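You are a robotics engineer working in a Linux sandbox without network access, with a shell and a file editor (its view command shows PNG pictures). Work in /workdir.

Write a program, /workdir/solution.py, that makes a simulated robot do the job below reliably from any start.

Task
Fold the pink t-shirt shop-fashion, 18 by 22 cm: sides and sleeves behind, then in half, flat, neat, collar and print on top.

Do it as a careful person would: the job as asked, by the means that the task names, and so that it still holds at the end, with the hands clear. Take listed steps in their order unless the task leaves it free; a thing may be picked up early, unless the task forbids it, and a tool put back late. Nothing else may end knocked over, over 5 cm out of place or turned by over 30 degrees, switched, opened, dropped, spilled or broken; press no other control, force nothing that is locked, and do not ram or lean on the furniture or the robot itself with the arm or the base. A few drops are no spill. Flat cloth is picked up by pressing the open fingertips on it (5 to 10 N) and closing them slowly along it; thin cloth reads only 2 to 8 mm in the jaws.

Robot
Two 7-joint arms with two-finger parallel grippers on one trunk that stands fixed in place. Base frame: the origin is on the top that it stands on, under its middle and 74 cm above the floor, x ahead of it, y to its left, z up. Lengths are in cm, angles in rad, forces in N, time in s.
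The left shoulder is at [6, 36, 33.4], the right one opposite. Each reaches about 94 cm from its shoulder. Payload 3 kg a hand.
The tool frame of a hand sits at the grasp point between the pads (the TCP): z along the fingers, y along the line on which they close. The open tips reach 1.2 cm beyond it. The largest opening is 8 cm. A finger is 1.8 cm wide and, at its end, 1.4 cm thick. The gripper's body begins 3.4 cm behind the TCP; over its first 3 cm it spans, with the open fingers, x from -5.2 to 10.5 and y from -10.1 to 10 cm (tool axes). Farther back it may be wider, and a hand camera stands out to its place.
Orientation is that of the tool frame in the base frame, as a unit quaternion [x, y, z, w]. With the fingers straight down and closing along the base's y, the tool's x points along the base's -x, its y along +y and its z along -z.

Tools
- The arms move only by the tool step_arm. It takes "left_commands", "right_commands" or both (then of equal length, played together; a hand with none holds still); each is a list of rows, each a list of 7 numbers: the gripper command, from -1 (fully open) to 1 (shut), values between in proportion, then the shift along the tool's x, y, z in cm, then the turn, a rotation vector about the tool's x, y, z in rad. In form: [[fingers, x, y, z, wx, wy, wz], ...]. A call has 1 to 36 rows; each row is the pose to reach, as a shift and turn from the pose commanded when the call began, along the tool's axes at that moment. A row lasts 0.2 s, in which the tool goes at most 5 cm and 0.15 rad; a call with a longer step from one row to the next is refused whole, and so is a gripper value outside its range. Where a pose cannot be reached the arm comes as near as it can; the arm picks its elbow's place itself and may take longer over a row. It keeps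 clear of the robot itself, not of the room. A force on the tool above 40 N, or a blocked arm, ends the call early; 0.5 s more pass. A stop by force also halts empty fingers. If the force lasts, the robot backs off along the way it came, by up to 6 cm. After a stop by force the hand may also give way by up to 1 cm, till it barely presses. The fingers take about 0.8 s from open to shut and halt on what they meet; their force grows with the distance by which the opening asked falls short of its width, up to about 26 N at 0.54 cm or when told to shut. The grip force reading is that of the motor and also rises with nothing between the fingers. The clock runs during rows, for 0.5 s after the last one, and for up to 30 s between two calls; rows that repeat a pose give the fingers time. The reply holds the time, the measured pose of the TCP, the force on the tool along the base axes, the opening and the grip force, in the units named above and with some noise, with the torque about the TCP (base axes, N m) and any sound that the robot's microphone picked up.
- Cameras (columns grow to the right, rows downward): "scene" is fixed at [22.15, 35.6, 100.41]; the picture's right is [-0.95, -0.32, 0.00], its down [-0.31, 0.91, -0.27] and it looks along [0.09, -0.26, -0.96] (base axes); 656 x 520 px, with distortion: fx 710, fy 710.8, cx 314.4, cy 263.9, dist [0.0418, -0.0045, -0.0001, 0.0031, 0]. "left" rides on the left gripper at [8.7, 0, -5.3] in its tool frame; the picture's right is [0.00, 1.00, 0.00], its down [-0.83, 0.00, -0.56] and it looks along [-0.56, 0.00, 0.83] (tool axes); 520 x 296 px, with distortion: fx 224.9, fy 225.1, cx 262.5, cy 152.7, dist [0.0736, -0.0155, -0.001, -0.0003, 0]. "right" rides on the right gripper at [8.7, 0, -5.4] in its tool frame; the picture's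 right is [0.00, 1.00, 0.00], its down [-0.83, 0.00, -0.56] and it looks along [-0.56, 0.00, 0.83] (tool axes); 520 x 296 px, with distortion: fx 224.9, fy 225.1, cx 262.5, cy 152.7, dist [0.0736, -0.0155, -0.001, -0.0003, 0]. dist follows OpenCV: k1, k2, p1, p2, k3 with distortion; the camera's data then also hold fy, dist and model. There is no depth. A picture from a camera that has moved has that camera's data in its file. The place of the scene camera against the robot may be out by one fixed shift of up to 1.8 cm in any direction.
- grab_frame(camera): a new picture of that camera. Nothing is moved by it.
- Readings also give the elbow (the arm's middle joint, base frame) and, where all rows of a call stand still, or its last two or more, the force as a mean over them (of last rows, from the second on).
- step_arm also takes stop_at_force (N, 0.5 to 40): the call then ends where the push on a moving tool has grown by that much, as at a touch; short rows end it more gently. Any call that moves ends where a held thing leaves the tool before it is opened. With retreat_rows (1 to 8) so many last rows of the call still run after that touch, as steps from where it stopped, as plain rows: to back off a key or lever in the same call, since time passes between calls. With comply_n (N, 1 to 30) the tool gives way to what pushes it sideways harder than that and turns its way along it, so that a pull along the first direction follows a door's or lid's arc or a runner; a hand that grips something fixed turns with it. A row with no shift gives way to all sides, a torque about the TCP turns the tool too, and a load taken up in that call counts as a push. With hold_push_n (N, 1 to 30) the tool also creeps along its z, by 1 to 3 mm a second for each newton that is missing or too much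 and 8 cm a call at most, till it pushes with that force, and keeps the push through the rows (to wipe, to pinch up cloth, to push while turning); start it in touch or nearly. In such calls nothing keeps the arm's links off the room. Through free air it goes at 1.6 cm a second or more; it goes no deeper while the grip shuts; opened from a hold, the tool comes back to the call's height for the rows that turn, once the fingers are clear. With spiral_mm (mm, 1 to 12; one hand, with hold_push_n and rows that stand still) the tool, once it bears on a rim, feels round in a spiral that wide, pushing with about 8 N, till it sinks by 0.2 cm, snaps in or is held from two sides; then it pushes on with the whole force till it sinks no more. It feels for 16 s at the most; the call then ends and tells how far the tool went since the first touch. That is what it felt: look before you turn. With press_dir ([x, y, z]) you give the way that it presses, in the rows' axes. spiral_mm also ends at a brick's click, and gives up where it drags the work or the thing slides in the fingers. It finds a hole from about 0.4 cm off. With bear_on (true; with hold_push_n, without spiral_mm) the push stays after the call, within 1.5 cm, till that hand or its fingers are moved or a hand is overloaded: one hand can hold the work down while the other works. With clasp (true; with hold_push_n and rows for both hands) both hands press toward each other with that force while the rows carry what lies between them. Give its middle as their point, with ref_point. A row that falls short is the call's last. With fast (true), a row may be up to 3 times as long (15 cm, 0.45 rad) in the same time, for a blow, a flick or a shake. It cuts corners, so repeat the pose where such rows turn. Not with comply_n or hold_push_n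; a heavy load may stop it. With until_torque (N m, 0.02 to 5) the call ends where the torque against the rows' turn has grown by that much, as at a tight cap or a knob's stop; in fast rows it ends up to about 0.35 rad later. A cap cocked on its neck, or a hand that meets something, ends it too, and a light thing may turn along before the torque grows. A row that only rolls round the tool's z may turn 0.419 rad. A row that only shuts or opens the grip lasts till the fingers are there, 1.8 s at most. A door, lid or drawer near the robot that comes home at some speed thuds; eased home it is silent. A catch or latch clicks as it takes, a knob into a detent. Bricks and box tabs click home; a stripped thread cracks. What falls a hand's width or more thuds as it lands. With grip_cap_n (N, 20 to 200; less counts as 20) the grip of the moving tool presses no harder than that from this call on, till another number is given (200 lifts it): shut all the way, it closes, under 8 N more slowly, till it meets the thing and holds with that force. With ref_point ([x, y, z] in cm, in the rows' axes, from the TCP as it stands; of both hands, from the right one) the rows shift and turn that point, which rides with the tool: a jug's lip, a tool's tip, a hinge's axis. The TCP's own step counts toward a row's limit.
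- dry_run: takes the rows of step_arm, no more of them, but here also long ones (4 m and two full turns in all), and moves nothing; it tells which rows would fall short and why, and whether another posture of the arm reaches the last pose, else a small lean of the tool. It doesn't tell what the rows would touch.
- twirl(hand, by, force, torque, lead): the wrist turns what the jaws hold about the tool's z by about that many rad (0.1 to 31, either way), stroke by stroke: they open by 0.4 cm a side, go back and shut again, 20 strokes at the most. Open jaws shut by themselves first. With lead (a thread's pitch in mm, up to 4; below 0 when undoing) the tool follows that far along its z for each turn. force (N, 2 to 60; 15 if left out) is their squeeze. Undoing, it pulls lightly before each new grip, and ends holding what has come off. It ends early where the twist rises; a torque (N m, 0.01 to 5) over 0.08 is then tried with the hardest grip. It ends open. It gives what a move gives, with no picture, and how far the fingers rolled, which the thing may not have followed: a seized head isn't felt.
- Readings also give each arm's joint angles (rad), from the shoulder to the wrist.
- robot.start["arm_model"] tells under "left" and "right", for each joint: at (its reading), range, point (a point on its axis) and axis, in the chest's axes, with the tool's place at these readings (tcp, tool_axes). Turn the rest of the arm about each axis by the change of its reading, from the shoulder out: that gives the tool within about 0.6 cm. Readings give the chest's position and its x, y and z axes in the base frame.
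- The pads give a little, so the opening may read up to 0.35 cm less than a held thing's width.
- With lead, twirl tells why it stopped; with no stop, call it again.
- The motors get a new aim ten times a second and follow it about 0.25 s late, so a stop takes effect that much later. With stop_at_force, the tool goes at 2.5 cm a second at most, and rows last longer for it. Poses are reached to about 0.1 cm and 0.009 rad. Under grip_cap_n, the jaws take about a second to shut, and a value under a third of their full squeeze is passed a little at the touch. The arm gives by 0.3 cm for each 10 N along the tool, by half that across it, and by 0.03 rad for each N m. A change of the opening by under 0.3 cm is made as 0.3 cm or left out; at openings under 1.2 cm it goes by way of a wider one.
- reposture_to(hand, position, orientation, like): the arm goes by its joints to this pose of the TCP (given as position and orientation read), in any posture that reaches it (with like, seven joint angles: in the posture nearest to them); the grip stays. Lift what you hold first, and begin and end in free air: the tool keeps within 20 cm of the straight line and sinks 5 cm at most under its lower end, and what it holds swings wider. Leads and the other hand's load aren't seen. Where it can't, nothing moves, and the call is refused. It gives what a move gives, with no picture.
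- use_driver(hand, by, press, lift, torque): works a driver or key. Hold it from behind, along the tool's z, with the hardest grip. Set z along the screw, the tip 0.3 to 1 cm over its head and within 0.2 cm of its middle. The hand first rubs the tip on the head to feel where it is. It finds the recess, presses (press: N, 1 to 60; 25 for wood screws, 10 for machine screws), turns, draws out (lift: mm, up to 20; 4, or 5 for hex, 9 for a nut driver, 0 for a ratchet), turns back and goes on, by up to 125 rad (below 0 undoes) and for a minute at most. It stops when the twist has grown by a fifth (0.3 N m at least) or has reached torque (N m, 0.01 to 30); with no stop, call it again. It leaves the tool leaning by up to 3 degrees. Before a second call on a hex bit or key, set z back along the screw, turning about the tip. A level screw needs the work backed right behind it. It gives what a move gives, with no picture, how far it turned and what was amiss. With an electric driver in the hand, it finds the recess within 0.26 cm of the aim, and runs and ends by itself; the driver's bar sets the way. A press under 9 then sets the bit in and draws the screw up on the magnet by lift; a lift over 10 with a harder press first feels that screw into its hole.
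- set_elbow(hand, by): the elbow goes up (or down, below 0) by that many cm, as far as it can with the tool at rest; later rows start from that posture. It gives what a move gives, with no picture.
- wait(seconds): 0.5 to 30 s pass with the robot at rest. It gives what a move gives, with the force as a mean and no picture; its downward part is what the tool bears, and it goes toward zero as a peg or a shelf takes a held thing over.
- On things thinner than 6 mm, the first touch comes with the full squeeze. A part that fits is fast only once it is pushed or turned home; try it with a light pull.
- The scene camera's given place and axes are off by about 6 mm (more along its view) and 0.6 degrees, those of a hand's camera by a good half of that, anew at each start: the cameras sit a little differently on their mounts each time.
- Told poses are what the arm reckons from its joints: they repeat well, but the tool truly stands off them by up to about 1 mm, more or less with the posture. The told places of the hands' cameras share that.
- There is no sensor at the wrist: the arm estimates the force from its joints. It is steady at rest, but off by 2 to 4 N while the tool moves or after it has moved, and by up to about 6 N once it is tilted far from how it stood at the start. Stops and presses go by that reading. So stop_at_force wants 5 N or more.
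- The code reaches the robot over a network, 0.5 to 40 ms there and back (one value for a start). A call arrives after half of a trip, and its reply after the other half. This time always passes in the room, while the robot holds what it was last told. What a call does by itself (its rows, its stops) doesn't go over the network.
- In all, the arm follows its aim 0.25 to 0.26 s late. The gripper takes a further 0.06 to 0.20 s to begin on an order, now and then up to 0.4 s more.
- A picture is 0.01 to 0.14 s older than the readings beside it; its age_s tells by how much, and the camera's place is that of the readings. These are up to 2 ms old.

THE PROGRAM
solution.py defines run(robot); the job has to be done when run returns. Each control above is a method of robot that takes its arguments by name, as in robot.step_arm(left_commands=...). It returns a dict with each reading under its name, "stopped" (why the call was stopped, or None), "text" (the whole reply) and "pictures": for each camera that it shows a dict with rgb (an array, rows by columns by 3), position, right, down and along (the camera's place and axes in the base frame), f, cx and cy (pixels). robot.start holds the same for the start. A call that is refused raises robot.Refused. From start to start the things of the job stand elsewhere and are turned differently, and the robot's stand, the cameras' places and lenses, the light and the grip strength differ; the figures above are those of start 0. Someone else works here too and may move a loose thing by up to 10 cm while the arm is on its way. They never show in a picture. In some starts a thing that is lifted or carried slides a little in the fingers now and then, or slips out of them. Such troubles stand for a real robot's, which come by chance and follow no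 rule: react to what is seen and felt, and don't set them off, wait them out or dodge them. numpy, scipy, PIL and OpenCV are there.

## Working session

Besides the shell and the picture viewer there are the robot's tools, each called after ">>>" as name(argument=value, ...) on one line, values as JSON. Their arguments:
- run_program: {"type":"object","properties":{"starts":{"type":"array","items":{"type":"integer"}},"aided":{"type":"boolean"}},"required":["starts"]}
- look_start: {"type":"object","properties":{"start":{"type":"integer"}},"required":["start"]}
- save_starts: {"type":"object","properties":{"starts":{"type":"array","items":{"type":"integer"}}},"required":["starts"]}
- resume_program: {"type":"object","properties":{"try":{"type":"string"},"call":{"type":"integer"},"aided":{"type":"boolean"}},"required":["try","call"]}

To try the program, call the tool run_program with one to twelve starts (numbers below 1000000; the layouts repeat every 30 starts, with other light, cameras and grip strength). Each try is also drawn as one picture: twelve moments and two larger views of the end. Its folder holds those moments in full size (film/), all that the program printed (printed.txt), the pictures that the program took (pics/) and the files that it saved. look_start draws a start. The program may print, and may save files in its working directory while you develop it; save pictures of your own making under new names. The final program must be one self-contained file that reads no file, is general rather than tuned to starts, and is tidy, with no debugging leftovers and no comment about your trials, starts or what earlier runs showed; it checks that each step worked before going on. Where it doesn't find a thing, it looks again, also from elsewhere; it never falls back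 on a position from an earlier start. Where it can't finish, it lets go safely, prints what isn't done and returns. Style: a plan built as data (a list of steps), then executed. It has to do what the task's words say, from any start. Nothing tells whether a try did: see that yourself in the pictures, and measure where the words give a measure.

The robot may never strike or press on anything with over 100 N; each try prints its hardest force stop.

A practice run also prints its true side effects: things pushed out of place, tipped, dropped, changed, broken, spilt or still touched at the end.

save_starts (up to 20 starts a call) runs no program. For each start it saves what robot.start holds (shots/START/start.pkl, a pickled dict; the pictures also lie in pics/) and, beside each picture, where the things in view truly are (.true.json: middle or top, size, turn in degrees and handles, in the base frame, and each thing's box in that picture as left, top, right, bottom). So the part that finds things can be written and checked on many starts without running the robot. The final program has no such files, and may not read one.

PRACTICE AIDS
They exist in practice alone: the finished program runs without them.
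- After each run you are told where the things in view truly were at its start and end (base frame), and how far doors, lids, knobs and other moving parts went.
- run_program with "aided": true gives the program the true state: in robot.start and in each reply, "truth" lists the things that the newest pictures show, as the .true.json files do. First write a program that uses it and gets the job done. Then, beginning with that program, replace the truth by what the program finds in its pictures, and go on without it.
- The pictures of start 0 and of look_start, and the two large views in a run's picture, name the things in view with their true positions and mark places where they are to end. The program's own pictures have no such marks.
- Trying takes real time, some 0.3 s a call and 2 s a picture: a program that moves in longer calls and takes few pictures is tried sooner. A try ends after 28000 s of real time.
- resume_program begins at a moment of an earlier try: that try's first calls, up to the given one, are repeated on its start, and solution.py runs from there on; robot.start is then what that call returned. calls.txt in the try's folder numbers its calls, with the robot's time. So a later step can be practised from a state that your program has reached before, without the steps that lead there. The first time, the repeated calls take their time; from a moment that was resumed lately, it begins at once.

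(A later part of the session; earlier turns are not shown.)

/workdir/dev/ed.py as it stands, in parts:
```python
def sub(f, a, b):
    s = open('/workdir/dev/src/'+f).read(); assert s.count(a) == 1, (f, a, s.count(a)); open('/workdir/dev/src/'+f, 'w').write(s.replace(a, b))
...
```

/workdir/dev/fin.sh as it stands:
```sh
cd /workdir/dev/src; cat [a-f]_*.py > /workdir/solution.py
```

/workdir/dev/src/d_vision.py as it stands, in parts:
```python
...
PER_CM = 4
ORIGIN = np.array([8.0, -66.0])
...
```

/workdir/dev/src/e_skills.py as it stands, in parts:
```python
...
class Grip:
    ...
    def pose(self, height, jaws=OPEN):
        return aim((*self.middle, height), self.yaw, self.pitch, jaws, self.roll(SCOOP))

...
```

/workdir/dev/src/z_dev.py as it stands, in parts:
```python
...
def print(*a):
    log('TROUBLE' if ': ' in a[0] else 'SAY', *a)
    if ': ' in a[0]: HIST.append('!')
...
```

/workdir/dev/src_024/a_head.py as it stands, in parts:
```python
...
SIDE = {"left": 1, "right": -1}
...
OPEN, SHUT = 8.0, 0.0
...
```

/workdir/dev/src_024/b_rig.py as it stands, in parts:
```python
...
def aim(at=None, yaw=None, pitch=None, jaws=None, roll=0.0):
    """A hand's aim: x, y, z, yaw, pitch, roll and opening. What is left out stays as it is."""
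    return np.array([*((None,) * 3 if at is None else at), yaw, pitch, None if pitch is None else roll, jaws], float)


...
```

```bash
cd /workdir; sed -n 1,480p solution.py
```

```text
"""Spread out a crumpled pink t-shirt and fold it shop-fashion with two arms.

Lengths are in cm and angles in degrees unless a name says otherwise.
"""
from collections import Counter
from contextlib import suppress
from dataclasses import dataclass, replace
from itertools import cycle, product
from typing import Callable

import cv2
import numpy as np
from scipy.spatial import cKDTree
from scipy.spatial.transform import Rotation

HANDS = ("left", "right")
SIDE = {"left": 1, "right": -1}
OTHER = {"left": "right", "right": "left"}
BASE = {"left": np.array([6.0, 36.0]), "right": np.array([6.0, -36.0])}
CAMERA_IN_TOOL = np.array([8.7, 0.0, -5.3])
CAMERA_LEAN = 34.2
OPEN, SHUT = 8.0, 0.0

FOLDED_WIDTH, FOLDED_LENGTH = 18.0, 22.0
TIME_ALLOWED_S = 2000


class Trouble(Exception):
    """A step did not work out; the shirt has to be looked at anew."""


def unit(v):
    return np.asarray(v, float) / (np.linalg.norm(v) + 1e-9)


def heading(v):
    return np.degrees(np.arctan2(v[1], v[0]))


def direction(degrees):
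    return np.array([np.cos(np.radians(degrees)), np.sin(np.radians(degrees))])



# ---------------------------------------------------------------- moving the hands

def tool_axes(yaw, pitch, roll=0.0):
    """Fingers down and closing along y, turned by yaw, tipped to the left by roll and forward by pitch."""
    return Rotation.from_euler("ZXY", [yaw, roll, -pitch], degrees=True).as_matrix() @ np.diag([-1.0, 1.0, -1.0])


def aim(at=None, yaw=None, pitch=None, jaws=None, roll=0.0):
    """A hand's aim: x, y, z, yaw, pitch, roll and opening. What is left out stays as it is."""
    return np.array([*((None,) * 3 if at is None else at), yaw, pitch, None if pitch is None else roll, jaws], float)


def camera_aim(at, yaw, tilt):
    """The aim that puts a hand's camera at a place, its view tilted up from straight down."""
    pitch = tilt - CAMERA_LEAN
    return aim(np.array(at) - tool_axes(yaw, pitch) @ CAMERA_IN_TOOL, yaw, pitch, OPEN)


# Outermost points of a hand and its camera, and the middle of its wrist, in the tool frame.
HAND_HULL = np.array([(x, side * y, z) for x, y in ((4, 10.1), (-4, 10.1), (-5.2, 5), (10.5, 4.5))
                      for side in (1, -1) for z in (-3.4, -9)])
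WRIST_IN_TOOL = np.array([0.0, 0.0, -21.0])


def wrist_of(pose):
    return (pose[:3] + tool_axes(*pose[3:6]) @ WRIST_IN_TOOL)[:2]


def hull_of(pose):
    return (pose[:3] + HAND_HULL @ tool_axes(*pose[3:6]).T)[:, :2]


def front_of(pose):
    """How far ahead a hand and its wrist stand out."""
    return max(hull_of(pose)[:, 0].max(), wrist_of(pose)[0] + 7)


class Rig:
    """The two arms, moved along straight legs between aims."""

    ROW_CM, ROW_DEG, CALL_ROWS = 4.5, 7.0, 36

    def __init__(self, robot):
        self.robot, self.reading, self.wall = robot, robot.start, np.inf
        self.jaws = {h: self.opening(h) if self.opening(h) > 1.2 else SHUT for h in HANDS}
        self.yaw = {h: 0.0 for h in HANDS}

    def at(self, hand):
        return np.array(self.reading[hand + "_position"], float)

    def axes(self, hand):
        return Rotation.from_quat(self.reading[hand + "_orientation"]).as_matrix()

    def opening(self, hand):
        return self.reading[hand + "_opening"]

    def holds(self, hand, least=0.03):
        return self.jaws[hand] == SHUT and self.opening(hand) > least

    def pose(self, hand):
        axes = self.axes(hand)
        yaw = self.yaw[hand] + (heading(axes[:, 1]) - 90 - self.yaw[hand] + 180) % 360 - 180
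        pitch = heading((-axes[:2, 0] @ direction(yaw), axes[:2, 2] @ direction(yaw)))
        return aim(self.at(hand), yaw, pitch, self.jaws[hand], np.degrees(np.arcsin(axes[2, 1])))

    def trace(self, legs):
        """Each hand's pose for every row. A leg may also give its speed (cm a row) or its rows."""
        paths = {h: [self.pose(h)] for h in HANDS if any(h in leg for leg in legs)}
        for leg in legs:
            ways = {h: np.nan_to_num(leg.get(h, aim()) - path[-1]) for h, path in paths.items()}
            rows = max(max(np.linalg.norm(way[:3]) / leg.get("speed", self.ROW_CM),
                           np.linalg.norm(way[3:6]) / self.ROW_DEG) for way in ways.values())
            if leg.get("ease"):
                shares = (1 - np.cos(np.linspace(0, np.pi, int(rows * np.pi / 2) + 2)[1:])) / 2
            else:
                shares = np.linspace(0, 1, max(int(np.ceil(rows)), leg.get("rows", 1)) + 1)[1:]
            for h, path in paths.items():
                path.extend(path[-1] + shares[:, None] * ways[h])
        return {h: path[1:] for h, path in paths.items()}

    def commands(self, hand, poses):
        at, axes = self.at(hand), self.axes(hand)
        return [[float(v) for v in (np.clip(1 - p[6] / 4, -1, 1), *axes.T @ (p[:3] - at),
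                                    *Rotation.from_matrix(axes.T @ tool_axes(*p[3:6])).as_rotvec())]
                for p in poses]

    def meets_wall(self, paths):
        return any(max(map(front_of, path)) > max(self.wall - 0.3, front_of(self.pose(h)) + 0.2)
                   for h, path in paths.items())

    def move(self, *legs, **options):
        """Play the legs; any stop is trouble."""
        paths = self.trace(legs)
        if self.meets_wall(paths):
            raise Trouble("a hand would come too near the wall")
        for first in range(0, max(map(len, paths.values())), self.CALL_ROWS):
            part = {h: path[first:first + self.CALL_ROWS] for h, path in paths.items()}
            rows = {h + "_commands": self.commands(h, poses) for h, poses in part.items()}
            try:
                self.reading = self.robot.step_arm(**rows, **options)
            except self.robot.Refused as why:
                raise Trouble(f"a move was refused: {why}")
            for h, poses in part.items():
                self.yaw[h], self.jaws[h] = poses[-1][3], round(poses[-1][6], 2)
            if self.reading["stopped"]:
                raise Trouble(str(self.reading["stopped"]))

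    def can(self, *legs):
        """Whether the arms could play the legs."""
        paths = self.trace(legs)
        step = len(next(iter(paths.values()))) // self.CALL_ROWS + 1
        rows = {h + "_commands": self.commands(h, path[::-step][::-1]) for h, path in paths.items()}
        try:
            return not self.meets_wall(paths) and "fall short" not in self.robot.dry_run(**rows)["text"]
        except self.robot.Refused:
            return False

    def reach(self, *legs):
        """Play the legs and make sure that the hands have arrived."""
        ends = {h: path[-1][:3] for h, path in self.trace(legs).items()}
        self.move(*legs)
        if any(np.linalg.norm(self.at(h) - end) > 1.0 for h, end in ends.items()):
            raise Trouble("a hand fell short of its aim")

    def straighten(self, hand, pose, like):
        """Go to a pose by the joints if the arm is stuck short of it or its elbow has swung aside."""
        if np.linalg.norm(self.at(hand) - pose[:3]) > 1.0 or abs(self.reading[hand + "_joint angles"][2]) > 0.45:
            turn = Rotation.from_matrix(tool_axes(*pose[3:6])).as_quat()
            with suppress(self.robot.Refused):
                self.reading = self.robot.reposture_to(hand=hand, position=pose[:3].tolist(),
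                                                       orientation=turn.tolist(), like=like)
                self.yaw[hand] = pose[3]

    def picture(self, hand):
        return {**self.robot.grab_frame(camera=hand)["pictures"][hand], "open": self.jaws[hand] == OPEN}


def cramp(hand, pose, wall):
    """By how much a hand low over the table lacks room: at the wall, at the robot, or in its own reach."""
    hull, reach = hull_of(pose), np.linalg.norm(wrist_of(pose) - BASE[hand])
    to_bases = min(np.linalg.norm(hull - base, axis=1).min() for base in BASE.values())
    return max(0, front_of(pose) + 1 - wall, 10.5 - to_bases, 9.5 - np.linalg.norm(hull, axis=1).min(),
               5 - hull[:, 0].min(), 28 - reach, (41 - reach) / 15, reach - 76)


def backed_off(hand, pose, distance):
    """The aim a distance back from a pose, with no roll; near its own base the hand leans away from the robot."""
    lean = np.clip(4 * (36 - np.linalg.norm(wrist_of(pose) - BASE[hand])), 0, 22)
    cos, sin = direction(pose[3])
    leaned = np.r_[pose[:4], pose[4] - lean * cos, lean * sin, pose[6]]
    return leaned - distance * np.r_[tool_axes(*leaned[3:6])[:, 2], 0, 0, 0, 0]


def own_side(hand, pose):
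    """The aim high over a hand's own half of the table from which it goes to a pose, or leaves it."""
    return aim((max(pose[0], 33), SIDE[hand] * max(SIDE[hand] * pose[1], 15), max(pose[2], 30)), *pose[3:5], OPEN, pose[5])


# ---------------------------------------------------------------- the shirt's outline

# The flat shirt: u runs across it from the middle, v down from the top of the collar.
MARKS = {"nape": (0.0, 1.6), "collar": (2.8, 1.3), "neck": (5.4, 0.0), "seam": (14.8, 4.7), "arm": (18.5, 6.8),
         "tip": (24.7, 10.3), "cuff": (19.5, 18.9), "pit": (16.1, 17.6), "corner": (16.1, 44.0),
         "fold_top": (FOLDED_WIDTH / 2, 1.8), "fold_foot": (FOLDED_WIDTH / 2, 44.0)}
LENGTH = MARKS["corner"][1]


def mark(name, side=1):
    return np.array(MARKS[name]) * (side, 1)


def marks(names, side):
    return [mark(name, side) for name in names.split()]


def evenly(line, step=1.0):
    """Points at even steps along a line, and the normals to its right."""
    line = np.array(line, float)
    run = np.r_[0, np.cumsum(np.linalg.norm(np.diff(line, axis=0), axis=1))]
    points = np.stack([np.interp(np.arange(0, run[-1], step), run, line[:, k]) for k in (0, 1)], 1)
    along = np.gradient(points, axis=0)
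    return points, along[:, ::-1] * (1, -1) / np.linalg.norm(along, axis=1, keepdims=True).clip(1e-9)


def stretch_of(names, other_names, side=1):
    """A stretch of the outline, counter-clockwise: down one side to the hem's middle or up to the nape, and on."""
    line = marks(names, side) + marks(other_names, -side)
    first, second = line[0] - (0, 22), line[1] - (0, 22)
    return line if first[0] * second[1] > first[1] * second[0] else line[::-1]


WHOLE = stretch_of("nape collar neck seam tip cuff pit corner", "corner pit cuff tip seam neck collar nape")
ONE_SIDE_IN = stretch_of("nape collar neck fold_top fold_foot", "corner pit cuff tip seam neck collar nape")
STRIP = stretch_of("nape collar neck fold_top fold_foot", "fold_foot fold_top neck collar nape")
YOKES = [stretch_of("cuff tip seam neck collar nape", "collar neck seam arm", side) for side in (1, -1)]


def rigid(a, b, weights):
    """The turn and shift that bring points a nearest to points b."""
    mean_a, mean_b = weights @ a / weights.sum(), weights @ b / weights.sum()
    cov = (weights[:, None] * (a - mean_a)).T @ (b - mean_b)
    cos, sin = direction(heading((np.trace(cov), cov[0, 1] - cov[1, 0])))
    turn = np.array([[cos, -sin], [sin, cos]])
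    return turn, mean_b - turn @ mean_a


class Fit:
    """A stretch of the shirt's outline, laid on the rim that is seen where it fits best."""

    def __init__(self, stretch, rim, normals, collar_far):
        self.own, self.own_normals = evenly(stretch)
        self.rim, self.normals = rim, normals
        self.tree = cKDTree(np.c_[rim, 1.5 * normals])
        starts = []
        for first in range(0, len(rim), 2):
            seen = rim[(first + 2 * np.arange(len(self.own))) % len(rim)]
            turn, shift = rigid(self.own, seen, np.ones(len(seen)))
            misfit = np.linalg.norm(self.own @ turn.T + shift - seen, axis=1).mean()
            starts.append((misfit + 100 * (collar_far and turn[0, 1] > -0.5), first, turn, shift))
        tries = [self.settle(turn, shift) for _, _, turn, shift in sorted(starts)[:24]]
        self.error, self.turn, self.shift = min(tries, key=lambda t: t[0])

    def settle(self, turn, shift):
        for _ in range(12):
            gaps, nearest = self.tree.query(np.c_[self.own @ turn.T + shift, 1.5 * self.own_normals @ turn.T])
            turn, shift = rigid(self.own, self.rim[nearest], 1 / np.maximum(gaps, 0.8))
        return np.sqrt(np.mean(gaps ** 2)), turn, shift

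    def place(self, point):
        """Where a point of the flat shirt would lie on the table."""
        return np.asarray(point, float) @ self.turn.T + self.shift

    def way(self, vector):
        return self.turn @ unit(vector)

    def edge(self, point, outward):
        """The point of the rim that matches a point on the shirt's edge."""
        return self.rim[self.tree.query(np.r_[self.place(point), 1.5 * self.way(outward)])[1]]

    def sleeve_tip(self, side):
        """The place to pinch a sleeve, by the point of the rim that juts out most near its upper corner."""
        gaps = np.linalg.norm(self.rim - self.place(mark("tip", side)), axis=1)
        jut = self.rim @ self.way((side, -0.25)) - 0.2 * gaps - 2 * np.maximum(gaps - 5, 0)
        return self.rim[np.argmax(jut)] + self.way((0, 1)) - 0.6 * self.way((side, 0))


# ---------------------------------------------------------------- seeing

PER_CM = 4
ORIGIN = np.array([8.0, -66.0])
GRID = np.stack(np.meshgrid(np.arange(72 * PER_CM), np.arange(136 * PER_CM), indexing="ij"), -1) / PER_CM + ORIGIN


def lens(picture):
    matrix = [[picture["f"], 0, picture["cx"]], [0, picture.get("fy", picture["f"]), picture["cy"]], [0, 0, 1]]
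    return np.array(matrix, float), np.array(picture.get("dist", np.zeros(5)), float)


def camera_axes(picture):
    return np.array([picture["right"], picture["down"], picture["along"]], float)


def pixels_of(picture, points):
    """Where points show in a picture; those far out of its view come out below zero."""
    local = (points - picture["position"]) @ camera_axes(picture).T
    x, y = np.moveaxis(local[..., :2] / np.maximum(local[..., 2:], 1e-3), -1, 0)
    matrix, (k1, k2, p1, p2, k3) = lens(picture)
    r = np.minimum(x * x + y * y, 3)
    gain = 1 + k1 * r + k2 * r ** 2 + k3 * r ** 3
    bent = np.stack([x * gain + 2 * p1 * x * y + p2 * (r + 2 * x * x),
                     y * gain + 2 * p2 * x * y + p1 * (r + 2 * y * y)], -1)
    return np.where(r[..., None] < 3, bent * np.diag(matrix)[:2] + matrix[:2, 2], -9)


def rays_of(picture, pixels):
    flat = cv2.undistortPoints(np.asarray(pixels, float).reshape(-1, 1, 2), *lens(picture))[:, 0]
    rays = np.c_[flat, np.ones(len(flat))] @ camera_axes(picture)
    return rays / np.linalg.norm(rays, axis=1, keepdims=True)


def tint(rgb):
    """Redness and yellowness, which shade and brightness leave much as they are."""
    logs = np.log(cv2.GaussianBlur(rgb.astype(np.float32), (0, 0), 1.0) + 4)
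    return logs[..., :2] - logs[..., 1:]


def from_above(picture, height):
    """A hand camera's picture laid on the table's grid, and the cells that it shows clear of the fingers."""
    pixels = pixels_of(picture, np.dstack([GRID, np.full(GRID.shape[:2], height)])).astype(np.float32)
    column, row = pixels[..., 0], pixels[..., 1]
    rows, columns = picture["rgb"].shape[:2]
    between_fingers = (np.abs(column - picture["cx"]) < 58) & (row < rows - 3) & picture.get("open", True)
    shown = (column > 2) & (column < columns - 3) & (row > 5) & ((row < picture["cy"] + 48) | between_fingers)
    return cv2.remap(picture["rgb"], column, row, cv2.INTER_CUBIC), shown


def largest_patch(mask):
    """The largest patch of a mask, tidied and with its holes filled."""
    mask = cv2.morphologyEx(mask.astype(np.uint8), cv2.MORPH_OPEN, np.ones((3, 3), np.uint8))
    mask = cv2.morphologyEx(mask, cv2.MORPH_CLOSE, np.ones((3, 3), np.uint8))
    contours = cv2.findContours(mask, cv2.RETR_EXTERNAL, cv2.CHAIN_APPROX_NONE)[0]
    patch = np.zeros_like(mask)
    if contours:
        cv2.drawContours(patch, [max(contours, key=cv2.contourArea)], -1, 1, -1)
    return patch > 0


def is_pink(tints):
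    """Pink, by tints that are measured against the table's."""
    red, yellow = tints[..., 0], tints[..., 1]
    return (red > 0.06) & (yellow < -0.07) & (red - yellow > 0.19)


def table_tint(picture):
    rgb, shown = from_above(picture, 0.0)
    tints = tint(rgb)[shown & (np.abs(GRID - (36, 0)) < (20, 44)).all(-1) & (rgb.min(-1) > 30)]
    return np.median(tints[tints[:, 1] > np.median(tints[:, 1]) - 0.02], axis=0)


def wall_in(picture, table):
    """The x of the wall, which stands just behind where the table's colour ends."""
    rgb, shown = from_above(picture, 0.0)
    tints = tint(rgb) - table
    ahead = shown & (np.abs(GRID[..., 1] - picture["position"][1]) < 10)
    grey = (tints[..., 1] < -0.1) & (tints[..., 0] < 0.03) & ahead
    ended = grey.sum(1) >= 0.5 * ahead.sum(1)
    xs = GRID[:, 0, 0]
    return xs[np.argmax((ended & (xs > 50)) | (xs == xs[-1]))] + 1.25


class View:
    """The shirt on the table, seen from above."""

    def __init__(self, pictures, tables, height=0.5):
        total, weights = 0, 1e-6
        for hand, picture in pictures.items():
            rgb, shown = from_above(picture, height)
            weight = shown * np.exp(-np.sum((GRID - picture["position"][:2]) ** 2, -1) / 30 ** 2)
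            total, weights = total + weight[..., None] * (tint(rgb) - tables[hand]), weights + weight
        self.tints, self.shown = total / weights[..., None], weights > 1e-5
        self.mask = largest_patch(is_pink(self.tints))
        self.area = self.mask.sum() / PER_CM ** 2
        self.depth = cv2.distanceTransform(self.mask.astype(np.uint8), cv2.DIST_L2, 5) / PER_CM

    def outermost(self, way):
        """The middle of the cloth's last centimetre along one way, moved out to its rim."""
        cells = GRID[self.mask]
        ahead = cells @ way
        tip = cells[ahead > ahead.max() - 1].mean(0)
        return cells[np.argmin(np.linalg.norm(cells - tip - 0.5 * way, axis=1))]

    def box(self):
        """The smallest rectangle round the cloth: its middle, its axis that points most ahead, its width and length."""
        middle, size, turn = cv2.minAreaRect(GRID[self.mask].astype(np.float32))
        return np.array(middle), direction((turn + 45) % 90 - 45), np.sort(size) + 1 / PER_CM

    def print_area(self):
        """How much shows of the print's dark red and teal."""
        inside = self.depth > 1.0
        red, yellow = (self.tints[inside] - np.median(self.tints[inside], axis=0)).T
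        return np.sum((np.abs(red) > 0.15) & (yellow < 0.1)) / PER_CM ** 2

    def reach(self, start, way, half_width):
        """How far the cloth reaches from a place, over a band of lines along one way."""
        cells = GRID[self.mask] - start
        ahead, aside = cells @ way, cells @ direction(heading(way) + 90)
        lines = [ahead[np.abs(aside - u) < 0.3] for u in np.arange(-half_width, half_width + 0.1, 0.5)]
        ends = [line.max() for line in lines if len(line)]
        if not ends:
            raise Trouble("the shirt does not lie where it was seen")
        return np.percentile(ends, 70)

    def shift_to(self, later, point):
        """How far the cloth round a point lies off in a later view, or None if it is not there."""
        row, column = np.round((point - ORIGIN) * PER_CM).astype(int)
        half, reach = 6 * PER_CM, 3 * PER_CM

        def window(mask, size):
            return cv2.getRectSubPix(mask.astype(np.float32), (2 * size + 1,) * 2, (float(column), float(row)))

        shown = window(later.shown, half)
        misfit = cv2.matchTemplate(window(self.mask, half + reach), window(later.mask, half), cv2.TM_SQDIFF,
                                   mask=shown) / max(shown.sum(), 1)
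        shifts = (reach - np.moveaxis(np.indices(misfit.shape), 0, -1)) / PER_CM
        best = np.unravel_index(np.argmin(misfit + 0.01 * np.linalg.norm(shifts, axis=-1)), misfit.shape)
        return shifts[best] if misfit[best] < 0.15 and np.abs(shifts[best]).max() < 2.8 else None

    def fit(self, *stretches, collar_far=True):
        contour = max(cv2.findContours(self.mask.astype(np.uint8), cv2.RETR_EXTERNAL, cv2.CHAIN_APPROX_NONE)[0], key=len)
        ring = contour[::-1, 0, ::-1] / PER_CM + ORIGIN
        ring = sum(np.roll(ring, k, 0) for k in range(-2, 3)) / 5
        if cv2.contourArea(ring.astype(np.float32), oriented=True) < 0:
            ring = ring[::-1]
        rim, normals = evenly(ring, 0.5)
        return min((Fit(stretch, rim, normals, collar_far) for stretch in stretches), key=lambda fit: fit.error)


def low_tips(picture, table):
    """Rays to the tips that hang down from the shirt in a picture from the side, the lowest first."""
    tints = tint(picture["rgb"]) - table
    pink = is_pink(tints) | (tints[..., 0] > 0.15) & (tints[..., 1] < 0.02)
    pink = cv2.morphologyEx(pink.astype(np.uint8), cv2.MORPH_OPEN, np.ones((3, 3), np.uint8))
    tips, span = [], 14
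    for ring in cv2.findContours(pink, cv2.RETR_EXTERNAL, cv2.CHAIN_APPROX_NONE)[0]:
        if cv2.contourArea(ring) > 250:
            rays = rays_of(picture, ring)
            around = np.stack([np.roll(rays, k, 0) for k in range(-span, span + 1)], 1)
            for near in around[around[..., 2].argmin(1) == span]:
                tips.append(unit(near[near[:, 2] < near[span, 2] + 0.012].mean(0)))
    return sorted(tips, key=lambda ray: ray[2])


def crossing(origins, rays):
    """The point nearest to two rays, and the gap between them."""
    runs = np.linalg.lstsq(np.stack([rays[0], -rays[1]], 1), origins[1] - origins[0], rcond=None)[0]
    a, b = (origin + run * ray for origin, run, ray in zip(origins, runs, rays))
    return (a + b) / 2, np.linalg.norm(a - b)


# ---------------------------------------------------------------- handling the shirt

PINCH_JAWS, SCOOP = 3.8, 5.0        # a pinch's opening, and its roll that lowers the sweeping finger
HANG_X, HANG_Y = 45.0, 28.0         # where a hand holds the shirt up
FAR_APART = 43.0                    # two corners this far apart lie across the shirt from each other
CORNER_THICKNESS = (0.17, 0.34)     # a thinner hold would slip; a thicker one is more than a plain corner
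SHOULDER = (16.5, 5.5)              # where the flat shirt is lifted
TOP_VIEW_POSTURE = [0.55, -0.25, 0.0, 1.9, 0.2, 1.85, 0.5]
SIDE_VIEW_POSTURE = [0.55, 0.1, 0.1, 2.0, 1.25, 0.85, -1.8]


@dataclass
class Grip:
    """A pinch: the inner finger is set on the cloth and stays there, the outer one sweeps up to it."""
    middle: np.ndarray
    outward: np.ndarray
    yaw: float
```

```bash
cd /workdir; sed -n 480,895p solution.py
```

```text
    yaw: float
    pitch: float = 0.0
    jaws: float = PINCH_JAWS

    @classmethod
    def at_edge(cls, edge, outward, bite, yaw):
        """A pinch square to an edge, with whichever of its two yaws is nearer to the given one."""
        return cls(edge + (PINCH_JAWS / 2 - bite) * outward, outward, yaw + (heading(outward) - yaw) % 180 - 90)

    @property
    def point(self):
        return self.middle - self.jaws / 2 * self.outward

    def roll(self, degrees):
        """The roll that lowers the outer finger by an angle."""
        return -degrees * np.sign(self.outward @ direction(self.yaw + 90))

    def pose(self, height, jaws=OPEN):
        return aim((*self.middle, height), self.yaw, self.pitch, jaws, self.roll(SCOOP))

    def widened(self, by):
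        """This pinch with the inner finger, and so the hand, further in."""
        return replace(self, middle=self.middle - by / 2 * self.outward, jaws=self.jaws + by)

    def stances(self, hand, wall):
        """This pinch with the hand turned and tipped in the ways that leave it room, the best first."""
        rated = []
        for turn, pitch in product(range(-90, 91, 10), (15, 8, 0, -10, -20, -30)):
            grip = replace(self, outward=direction(heading(self.outward) + turn), yaw=self.yaw + turn, pitch=pitch)
            rated.append((abs(turn) / 30 + abs(pitch) / 25 + 3 * cramp(hand, grip.pose(1.5), wall), grip))
        return [grip for _, grip in sorted(rated, key=lambda pair: pair[0])[:6]]


class Folder:
    """The robot at its table, with what it last saw there."""

    def __init__(self, robot):
        self.rig = Rig(robot)
        self.tables, self.pictures, self.view = {}, {}, None
        self.ways_in = cycle((0, 0, 30, -30, 90, 0, -90, 130, -130))

    # ---- looking

    def look(self):
        """Look down on the table with both hands; look to the sides too if the shirt isn't there."""
        rig = self.rig
        for y in (0, 18, -18):
            poses = {h: camera_aim((35, y + 14.5 * SIDE[h], 57), 0, 11) for h in HANDS}
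            rig.move({h: aim((None, None, max(rig.at(h)[2], 20))) for h in HANDS},
                     {h: own_side(h, rig.pose(h)) for h in HANDS}, poses)
            for hand in HANDS:
                rig.straighten(hand, poses[hand], TOP_VIEW_POSTURE)
            rig.reach(poses)
            pictures = self.pictures = {h: rig.picture(h) for h in HANDS}
            if not self.tables:
                self.tables = {h: table_tint(pictures[h]) for h in HANDS}
                rig.wall = min(wall_in(pictures[h], self.tables[h]) for h in HANDS)
            self.view = View(pictures, self.tables)
            if self.view.area > 120:
                return
        raise Trouble("the shirt is not to be seen")

    def close_view(self, hand):
        return View({hand: self.rig.picture(hand)}, self.tables)

    # ---- taking hold and letting go

    @staticmethod
    def aside(hand):
        return aim((48, 32 * SIDE[hand], 36), -20 * SIDE[hand], 10)

    def approach(self, wanted, height, square):
        """Bring the hands over the grips, in the best stances that the arms can take; returns these."""
        for stances in zip(*([grip] if square else grip.stances(h, self.rig.wall) for h, grip in wanted.items())):
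            grips = dict(zip(wanted, stances))
            above, near = ({h: backed_off(h, g.pose(height), d) for h, g in grips.items()} for d in (20, 11))
            legs = [{h: own_side(h, pose) for h, pose in above.items()}, above, near]
            if self.rig.can(*legs, {h: g.pose(height) for h, g in grips.items()}):
                self.rig.reach(*legs)
                return grips
        raise Trouble("the arms cannot get at the shirt")

    def pinch(self, wanted, height=2.2, square=False):
        """Pinch the cloth up from the table, after a close look at each place; returns the grips taken."""
        rig, grips = self.rig, self.approach(wanted, height, square)
        for h, grip in grips.items():
            shift = self.view.shift_to(self.close_view(h), grip.middle)
            if shift is None:
                raise Trouble("the shirt does not lie where it was seen")
            room = rig.wall - 0.5 - front_of(grip.pose(height))
            grip.middle = grip.middle + np.minimum(shift, (room, np.inf))
        rig.reach({h: g.pose(height + 1.5, g.jaws) for h, g in grips.items()},
                  {h: g.pose(height, g.jaws) for h, g in grips.items()})
        self.press(grips)
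        closed = {h: aim((*g.point, None), jaws=SHUT) for h, g in grips.items()}
        try:
            rig.move({h: aim((*g.point + 0.7 * g.outward, None), jaws=1.4) for h, g in grips.items()} | {"rows": 4},
                     closed, closed, hold_push_n=7)
        except Trouble:
            rig.move({h: aim((None, None, rig.at(h)[2] + 0.2), jaws=SHUT) for h in grips} | {"rows": 4})
        self.check_hold(*grips)
        return grips

    def press(self, hands):
        """Sink until the fingertips bear on the cloth."""
        for _ in range(5):
            before = {h: self.rig.at(h)[2] for h in hands}
            self.rig.move({h: aim() for h in hands} | {"rows": 5}, hold_push_n=8)
            if all(self.rig.at(h)[2] < 1.62 or self.rig.at(h)[2] > before[h] - 0.15 for h in hands):
                return

    def check_hold(self, *hands):
        for hand in hands:
            if not self.rig.holds(hand):
                raise Trouble(f"the {hand} hand has no cloth")

    def release(self, hands=HANDS, wipe=(0, 0)):
        """Open, wipe the edge that was held out flat, and rise."""
        rig = self.rig
        ends = {h: np.r_[rig.pose(h)[:6], 3.5] + (*wipe, 0, 0, 0, 0, 0) for h in hands}
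        rig.move({h: aim(jaws=3.5) for h in hands}, ends | {"speed": 1.2},
                 {h: end + (0, 0, 4, 0, 0, 0, 0) for h, end in ends.items()} | {"speed": 2},
                 {h: backed_off(h, end, 18) for h, end in ends.items()})

    def let_go(self):
        """Put down whatever is held, in the middle of the table, and raise the hands."""
        rig = self.rig
        holders = [h for h in HANDS if rig.holds(h) and rig.at(h)[2] > 20]
        idle = [h for h in HANDS if h not in holders]
        if idle:
            rig.move({h: aim(jaws=OPEN) for h in idle},
                     {h: aim((None, None, max(rig.at(h)[2], 30))) for h in idle},
                     {h: self.aside(h) for h in idle})
        if holders:
            with suppress(Trouble):
                rig.move({h: aim((46, 14 * SIDE[h] * (len(holders) - 1), 42), 0, 0) for h in holders},
                         {h: aim((32, None, 8)) for h in holders})
            self.release(holders)

    # ---- untangling

    def first_hold(self):
        """A hand, a place on the rim and its outward way; if the shoulders show, a sleeve that brings the print down."""
        yoke = self.yoke()
        if yoke:
            sides = self.left_and_right(yoke)[::1 if self.turns_face_down(yoke) else -1]
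            hand, side = max(zip(HANDS, sides), key=lambda hold: SIDE[hold[0]] * yoke.sleeve_tip(hold[1])[1])
            return hand, yoke.sleeve_tip(side), yoke.way((side, 0))
        outward = direction(next(self.ways_in))
        edge = self.view.outermost(outward)
        return "left" if edge[1] > 0 else "right", edge, outward

    def lift_heap(self):
        """Pinch the shirt at its rim, where front and back come up together; returns the hand that has it."""
        rig, (hand, edge, outward) = self.rig, self.first_hold()
        rig.move({OTHER[hand]: self.aside(OTHER[hand])})
        self.pinch({hand: Grip.at_edge(edge, outward, 3.2, heading(edge - BASE[hand]))}, height=2.8)
        rig.move({hand: backed_off(hand, rig.pose(hand), 12)},
                 {hand: aim((HANG_X, HANG_Y * SIDE[hand], 38), -30 * SIDE[hand], 10)},
                 {hand: self.hanging_aim(hand), "ease": True})
        self.check_hold(hand)
        return hand

    @staticmethod
    def hanging_aim(hand):
        return aim((HANG_X, HANG_Y * SIDE[hand], 75), -40 * SIDE[hand], 45)

    def lowest_corner(self, hand):
        """The lowest corner of the shirt that the other hand holds up, from two pictures."""
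        rig, plumb, side = self.rig, self.rig.at(OTHER[hand]), SIDE[hand]
        origins, rays = [], []

        def view(ahead, z, tilt):
            return {hand: camera_aim((plumb[0] + ahead, plumb[1] + 29 * side, z), -90 * side, tilt)}

        pose = view(8, 38, 86)
        rig.straighten(hand, pose[hand], SIDE_VIEW_POSTURE)
        for rest in (6, 0):
            rig.move(pose, pose | {"rows": rest})
            picture = rig.picture(hand)
            origins.append(np.array(picture["position"]))
            rays.append(low_tips(picture, self.tables[hand]))
            if not rays[-1]:
                return None
            pose = view(-4, np.clip(39 + 32 * rays[0][0][2], 26, 42), 90)
        crossings = [crossing(origins, (a, b)) for a in rays[0] for b in rays[1] if b[2] < rays[1][0][2] + 0.03]
        corners = [(p[2] + 2 * gap, p) for p, gap in crossings
                   if gap < 1.3 and np.linalg.norm((p - plumb)[:2]) < 12 and 18 < p[2] < plumb[2] - 18]
        return min(corners, key=lambda c: c[0])[1] if corners else None

    def span(self):
        return np.linalg.norm(self.rig.at("left") - self.rig.at("right"))

    def catch_lowest_corner(self, hand):
        """Take the hanging shirt's lowest corner; the holder turns it if it is not found or missed."""
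        rig, holder, side = self.rig, OTHER[hand], SIDE[hand]
        for turn in (40, -80, 60, -40, 0):
            corner = self.lowest_corner(hand)
            self.check_hold(holder)
            if corner is not None:
                grip = corner + (0, -0.4 * side, 1.8)
                away = aim(grip + (0, 9 * side, 0), -90 * side, 87, 6.5)
                rig.move({hand: away}, {hand: aim(grip), "speed": 3}, {hand: aim(jaws=SHUT)}, {hand: aim()})
                if rig.holds(hand, CORNER_THICKNESS[0]):
                    return
                rig.move({hand: aim(jaws=OPEN)}, {hand: away})
            rig.move({holder: aim(yaw=rig.yaw[holder] + turn * side), "ease": True})
        raise Trouble("the hanging shirt's corner could not be caught")

    def hand_over(self, hand):
        """The other hand lets go, and this one holds the shirt up."""
        rig, other, side = self.rig, OTHER[hand], SIDE[hand]
        rig.reach({hand: aim((HANG_X, -2 * side, 54), -75 * side, 50),
                   other: aim((HANG_X, -HANG_Y * side, 60), 45 * side, 20)})
        self.check_hold(hand)
        rig.reach({other: aim(jaws=OPEN)},
                  {other: aim((48, -34 * side, 60)), hand: aim((HANG_X, 8 * side, 68), -55 * side, 45)},
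                  {other: aim((50, -22 * side, 42), 70 * side, 40), hand: self.hanging_aim(hand), "ease": True})
        self.check_hold(hand)

    def spread(self):
        """Pass the shirt from corner to corner till two far ones are held, the last one thinly; then lay it out."""
        rig = self.rig
        hand = OTHER[self.lift_heap()]
        self.catch_lowest_corner(hand)
        for _ in range(3):
            if self.span() > FAR_APART and not rig.holds(hand, CORNER_THICKNESS[1]):
                break
            self.hand_over(hand)
            hand = OTHER[hand]
            self.catch_lowest_corner(hand)
        half, far = self.span() / 2 + 1.75, min(rig.wall - 6.5, 64)

        def both(x, z, yaw, pitch):
            return {h: aim((x, SIDE[h] * half, z), -SIDE[h] * yaw, pitch) for h in HANDS}

        rig.move(both(48, 44, 50, 30) | {"speed": 3.5}, both(far - 13, 39, 20, 20) | {"rows": 5})
        self.check_hold(*HANDS)
        rig.move(both(far, 39, 15, 30), both(far - 4, 31, 15, 15), both(max(far - 35, 25.5), 2.8, 40, -30))
        self.release()

    # ---- laying flat

    def yoke(self):
        """The line of the shoulders, if it lies open."""
        if self.view.area > 600:
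            fit = self.view.fit(*YOKES, collar_far=False)
            return fit if fit.error < 0.9 else None

    @staticmethod
    def left_and_right(yoke):
        """The shirt's two sides, first the one whose shoulder lies on the robot's left."""
        return sorted((1, -1), key=lambda side: -heading(yoke.place(mark("seam", side))))

    def turns_face_down(self, yoke):
        """Whether the print will face away from the robot once each hand has lifted the shoulder on its side."""
        return bool((self.left_and_right(yoke)[0] == 1) == (self.view.print_area() < 5))

    def lay_flat(self):
        """Lift the shirt by its shoulders and draw it down on its face, the collar away from the robot."""
        rig, yoke, bite = self.rig, self.yoke(), 2.5
        edges = [yoke.edge(np.multiply(SHOULDER, (side, 1)), (side, -2)) for side in self.left_and_right(yoke)]
        ahead = heading(edges[0] - edges[1]) - 90
        grips = self.pinch({h: Grip.at_edge(edge, yoke.way((0, -1)), bite, ahead - 90 * SIDE[h])
                            for h, edge in zip(HANDS, edges)})
        half = np.linalg.norm(grips["left"].point - grips["right"].point) / 2 + 0.4
        stub = SHOULDER[1] + bite
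        hanging, last = LENGTH - stub, min(rig.wall - 8.2, 65) - stub
        first = max(last - hanging - 5, 14)

        def both(x, z, tip):
            return {h: aim((x, SIDE[h] * half, z), -90 * SIDE[h], 0, roll=SIDE[h] * tip) for h in HANDS}

        ready = both(first + 13, hanging + 6, -20)
        rig.move({h: backed_off(h, rig.pose(h), 7) for h in HANDS}, ready, ready | {"rows": 6})
        self.check_hold(*HANDS)
        rig.move(both(first, hanging + 4, -35), both(last, 3, 0))
        self.check_hold(*HANDS)
        self.release(wipe=(3, 0))

    # ---- folding

    def fold_side(self, outline, side):
        """Turn one side and its sleeve over onto the back."""
        rig, fit = self.rig, self.view.fit(outline)
        outward, far, near = fit.way((side, 0)), *HANDS[::side]
        edges = {far: fit.sleeve_tip(side), near: fit.edge(mark("corner", side) - (0, 2.2), (side, 0))}
        grips = self.pinch({h: Grip.at_edge(edge, outward, 3.0, 0) for h, edge in edges.items()})
        radius = {h: (g.point - fit.place((0, 0))) @ outward - FOLDED_WIDTH / 2 for h, g in grips.items()}
        legs = []
        for share in np.linspace(0, 1, 11)[1:]:
            cos, sin = direction(180 * share)
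            legs.append({h: aim((*g.point - radius[h] * (1 - cos) * outward,
                                 1.8 + share * (0.8 + radius[h] / 12) + 0.8 * radius[h] * sin)) for h, g in grips.items()})
        rig.move(*legs)
        self.check_hold(*HANDS)
        self.release(wipe=-2 * outward)

    def fold_in_half(self):
        """Take the strip by its shoulders and turn the collar's half over onto the hem's."""
        rig, fit, bite = self.rig, self.view.fit(STRIP), 3.4
        middle, down, left = fit.place((0, LENGTH / 2)), fit.way((0, 1)), fit.way((1, 0))
        lanes = {h: middle + 7 * SIDE[h] * left for h in HANDS}
        tops = {h: lane - self.view.reach(lane, -down, 0.8) * down for h, lane in lanes.items()}
        wanted = {h: Grip.at_edge(tops[h], -down, bite, heading(-down) - 90 * SIDE[h]) for h in HANDS}
        wider = np.clip(2 * (max(front_of(g.pose(0)) for g in wanted.values()) + 0.6 - rig.wall), 0, 4)
        grips, bite = self.pinch({h: g.widened(wider) for h, g in wanted.items()}, square=True), bite + wider
        start = np.mean([g.point for g in grips.values()], axis=0)

        def both(centre, z, lean=0):
            return {h: aim((*g.point - start + centre, z), None, 0, roll=g.roll(-lean))
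                    for h, g in grips.items()} | {"speed": 3}

        # Drawing the strip forward makes room at the hem; rolling it over low keeps the sleeves from falling out.
        pull = np.clip(24 - fit.place((0, LENGTH))[0], 0, 8)
        far = start - pull * down
        over = far + 21 * down
        rig.move(both(start, 6, 3 * pull), both(far, 13, 6 * pull), both(far + 8 * down, 12, 2 * pull), both(over, 11))
        self.check_hold(*HANDS)
        close = View({h: rig.picture(h) for h in HANDS}, self.tables, 1.2)
        hem = over + close.reach(over, down, 6) * down
        hem = hem + (close.reach(hem - 4 * down, left, 2) - close.reach(hem - 4 * down, -left, 2)) / 2 * left
        end = hem - (bite - 1.2) * down
        lean = np.clip(4 * (end[0] - 17), 0, 35)
        rig.move(both(end - 3 * down, 9, lean / 2), both(end, 4.5, lean))
        self.check_hold(*HANDS)
        self.release(wipe=(bite - 0.4) * down)

    def pat_flat(self):
        """Press the air and the bulges out of the packet with the open fingertips, place by place."""
        middle, along, _ = self.packet().box()
        across, yaw = direction(heading(along) + 90), heading(along)
        places = [middle + u * across + v * along for v in (8.4, 4.2, 0, -4.2, -8.4) for u in (2.4, -2.4)]
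        self.rig.reach({"right": self.aside("right")}, {"left": aim((*places[0], 16), yaw, 0, OPEN)})
        self.rig.move(*({"left": aim((*place, z)), "speed": 2.5} for place in places for z in (6.5, 3.0, 3.0, 6.5)),
                      {"left": aim((None, None, 20))})

    # ---- judging what is seen

    def packet(self):
        return View(self.pictures, self.tables, 2.0)

    @property
    def leniency(self):
        """From 0 to 1: the longer the work has taken, the less it is done over for a small flaw."""
        return min(self.rig.reading["time_s"] / (0.6 * TIME_ALLOWED_S), 1.0)

    def is_spread(self):
        yoke = self.yoke()
        return bool(yoke) and self.turns_face_down(yoke)

    def lies_like(self, outline, tolerance):
        """Whether the shirt lies on its face in that outline, the collar away from the robot."""
        fit = self.view.fit(outline)
        return (fit.error < tolerance + 0.5 * self.leniency and fit.way((0, -1))[0] > 0.94
                and self.view.print_area() < 5)

    def is_folded(self, tolerance, fill):
        """Whether the shirt has the size asked for, fills that share of its rectangle, and shows its print."""
        packet = self.packet()
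        width, length = packet.box()[2]
        return (max(abs(width - FOLDED_WIDTH), abs(length - FOLDED_LENGTH)) < tolerance + self.leniency
                and packet.area > (fill - 0.05 * self.leniency) * width * length and packet.print_area() > 15)


# ---------------------------------------------------------------- the plan

@dataclass
class Step:
    """What to do, how to see that it worked, and after how many failures to start the plan over."""
    name: str
    act: Callable
    worked: Callable
    tries: int = 3


PLAN = [
    Step("spread the shirt out", Folder.spread, Folder.is_spread),
    Step("lay it flat on its face", Folder.lay_flat, lambda f: f.lies_like(WHOLE, 1.1), tries=1),
    Step("fold the left side behind", lambda f: f.fold_side(WHOLE, 1), lambda f: f.lies_like(ONE_SIDE_IN, 1.2)),
    Step("fold the right side behind", lambda f: f.fold_side(ONE_SIDE_IN, -1), lambda f: f.lies_like(STRIP, 1.0)),
    Step("fold it in half", Folder.fold_in_half, lambda f: f.is_folded(2.2, 0.86)),
    Step("pat it flat", Folder.pat_flat, lambda f: f.is_folded(1.5, 0.89), tries=2),
]


def attempt(folder, step=None):
    """Try a step, and end with empty hands and a new view of the shirt; False if there is none to be had."""
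    troubled = False
    for _ in range(4):
        try:
            if troubled:
                folder.let_go()
            elif step:
                step.act(folder)
            folder.look()
            return True
        except Trouble as why:
            print(f"{step.name if step else 'look for the shirt'}: {why}")
            troubled = True
    return False


def run(robot):
    """Work through the plan; after each step, go on from the last one whose result is there to be seen."""
    folder, done, failures = Folder(robot), 0, Counter()
    seen = attempt(folder)
    while seen and done < len(PLAN) and folder.rig.reading["time_s"] < TIME_ALLOWED_S:
        tried, step = done, PLAN[done]
        seen = attempt(folder, step)
        done = next((k + 1 for k in range(tried, -1, -1) if seen and PLAN[k].worked(folder)), 0)
        if done <= tried:
            failures[tried] += 1
            if failures[tried] % step.tries == 0:
                done = 0
    print("Not done: " + ", ".join(step.name for step in PLAN[done:]) if PLAN[done:] else "The shirt is folded.")
```

```bash
cd /workdir/dev; cat ed.py; cat > e1.py <<'EOF'
from ed import *
sub('b_rig.py', '''    return aim((max(pose[0], 33), SIDE[hand] * max(SIDE[hand] * pose[1], 15), max(pose[2], 30)), *pose[3:5], OPEN, pose[5])
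''', '''    at = max(pose[0], 33), SIDE[hand] * max(SIDE[hand] * pose[1], 15), max(pose[2], 30)
    return aim(at, *pose[3:5], OPEN, pose[5])
''')
sub('d_vision.py', '"""The smallest rectangle round the cloth: its middle, its axis that points most ahead, its width and length."""', '"""The smallest rectangle round the cloth: its middle, its axis that points most ahead, and its size."""')
sub('e_skills.py', '"""A hand, a place on the rim and its outward way; if the shoulders show, a sleeve that brings the print down."""', '"""A hand, a place on the rim and its outward way: if the shoulders show, a sleeve that turns the print down."""')
sub('e_skills.py', '''            legs.append({h: aim((*g.point - radius[h] * (1 - cos) * outward,
                                 1.8 + share * (0.8 + radius[h] / 12) + 0.8 * radius[h] * sin)) for h, g in grips.items()})
''', '''            legs.append({h: aim((*g.point - radius[h] * (1 - cos) * outward,
                                 1.8 + share * (0.8 + radius[h] / 12) + 0.8 * radius[h] * sin))
                         for h, g in grips.items()})
''')
EOF
python e1.py; sh fin.sh; awk 'length>120{print FILENAME": "FNR": "length}' ../solution.py; tail -c 200 src/a_head.py | cat -A | tail -5; head -3 src/b_rig.py | cat -A
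python - <<'EOF'
import ast,collections
src=open('/workdir/solution.py').read()
t=ast.parse(src)
names=collections.Counter()
for n in ast.walk(t):
    if isinstance(n,ast.Name) and isinstance(n.ctx,ast.Load): names[n.id]+=1
    if isinstance(n,ast.Attribute): names[n.attr]+=1
for n in ast.walk(t):
    if isinstance(n,(ast.FunctionDef,ast.ClassDef)) and names[n.name]==0: print('unused def',n.name)
    if isinstance(n,(ast.Import,ast.ImportFrom)):
        for a in n.names:
            if names[a.asname or a.name]==0: print('unused import',a.name)
    if isinstance(n,ast.Name) and isinstance(n.ctx,ast.Store) and names[n.id]==0 and n.id!='_': print('unused',n.id,n.lineno)
EOF
```

```text
def sub(f, a, b):
    s = open('/workdir/dev/src/'+f).read(); assert s.count(a) == 1, (f, a, s.count(a)); open('/workdir/dev/src/'+f, 'w').write(s.replace(a, b))
def cut(f, a, b, new):
    s = open('/workdir/dev/src/'+f).read(); i = s.index(a); j = s.index(b, i) if b else len(s); open('/workdir/dev/src/'+f, 'w').write(s[:i] + new + s[j:])
../solution.py: 434: 121
$
$
def direction(degrees):$
    return np.array([np.cos(np.radians(degrees)), np.sin(np.radians(degrees))])$
$
$
$
# ---------------------------------------------------------------- moving the hands$
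unused def __init__
unused def __init__
unused def __init__
unused def __init__
```

```bash
cd /workdir/dev; sed -n 434p ../solution.py; sed -i '1d' src/b_rig.py; cat > e1.py <<'EOF'
from ed import *
sub('d_vision.py', '''        contour = max(cv2.findContours(self.mask.astype(np.uint8), cv2.RETR_EXTERNAL, cv2.CHAIN_APPROX_NONE)[0], key=len)
        ring = contour[::-1, 0, ::-1] / PER_CM + ORIGIN
''', '''        contours = cv2.findContours(self.mask.astype(np.uint8), cv2.RETR_EXTERNAL, cv2.CHAIN_APPROX_NONE)[0]
        ring = max(contours, key=len)[::-1, 0, ::-1] / PER_CM + ORIGIN
''')
EOF
python e1.py; sh fin.sh; awk 'length>120{print FILENAME": "FNR": "length}' ../solution.py; sed -n 36,46p ../solution.py; python -c "import ast;ast.parse(open('/workdir/solution.py').read())"; cp -r src src_031; cp ../solution.py sol_031.py
```

```text
        contour = max(cv2.findContours(self.mask.astype(np.uint8), cv2.RETR_EXTERNAL, cv2.CHAIN_APPROX_NONE)[0], key=len)
def heading(v):
    return np.degrees(np.arctan2(v[1], v[0]))


def direction(degrees):
    return np.array([np.cos(np.radians(degrees)), np.sin(np.radians(degrees))])


# ---------------------------------------------------------------- moving the hands

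def tool_axes(yaw, pitch, roll=0.0):
```

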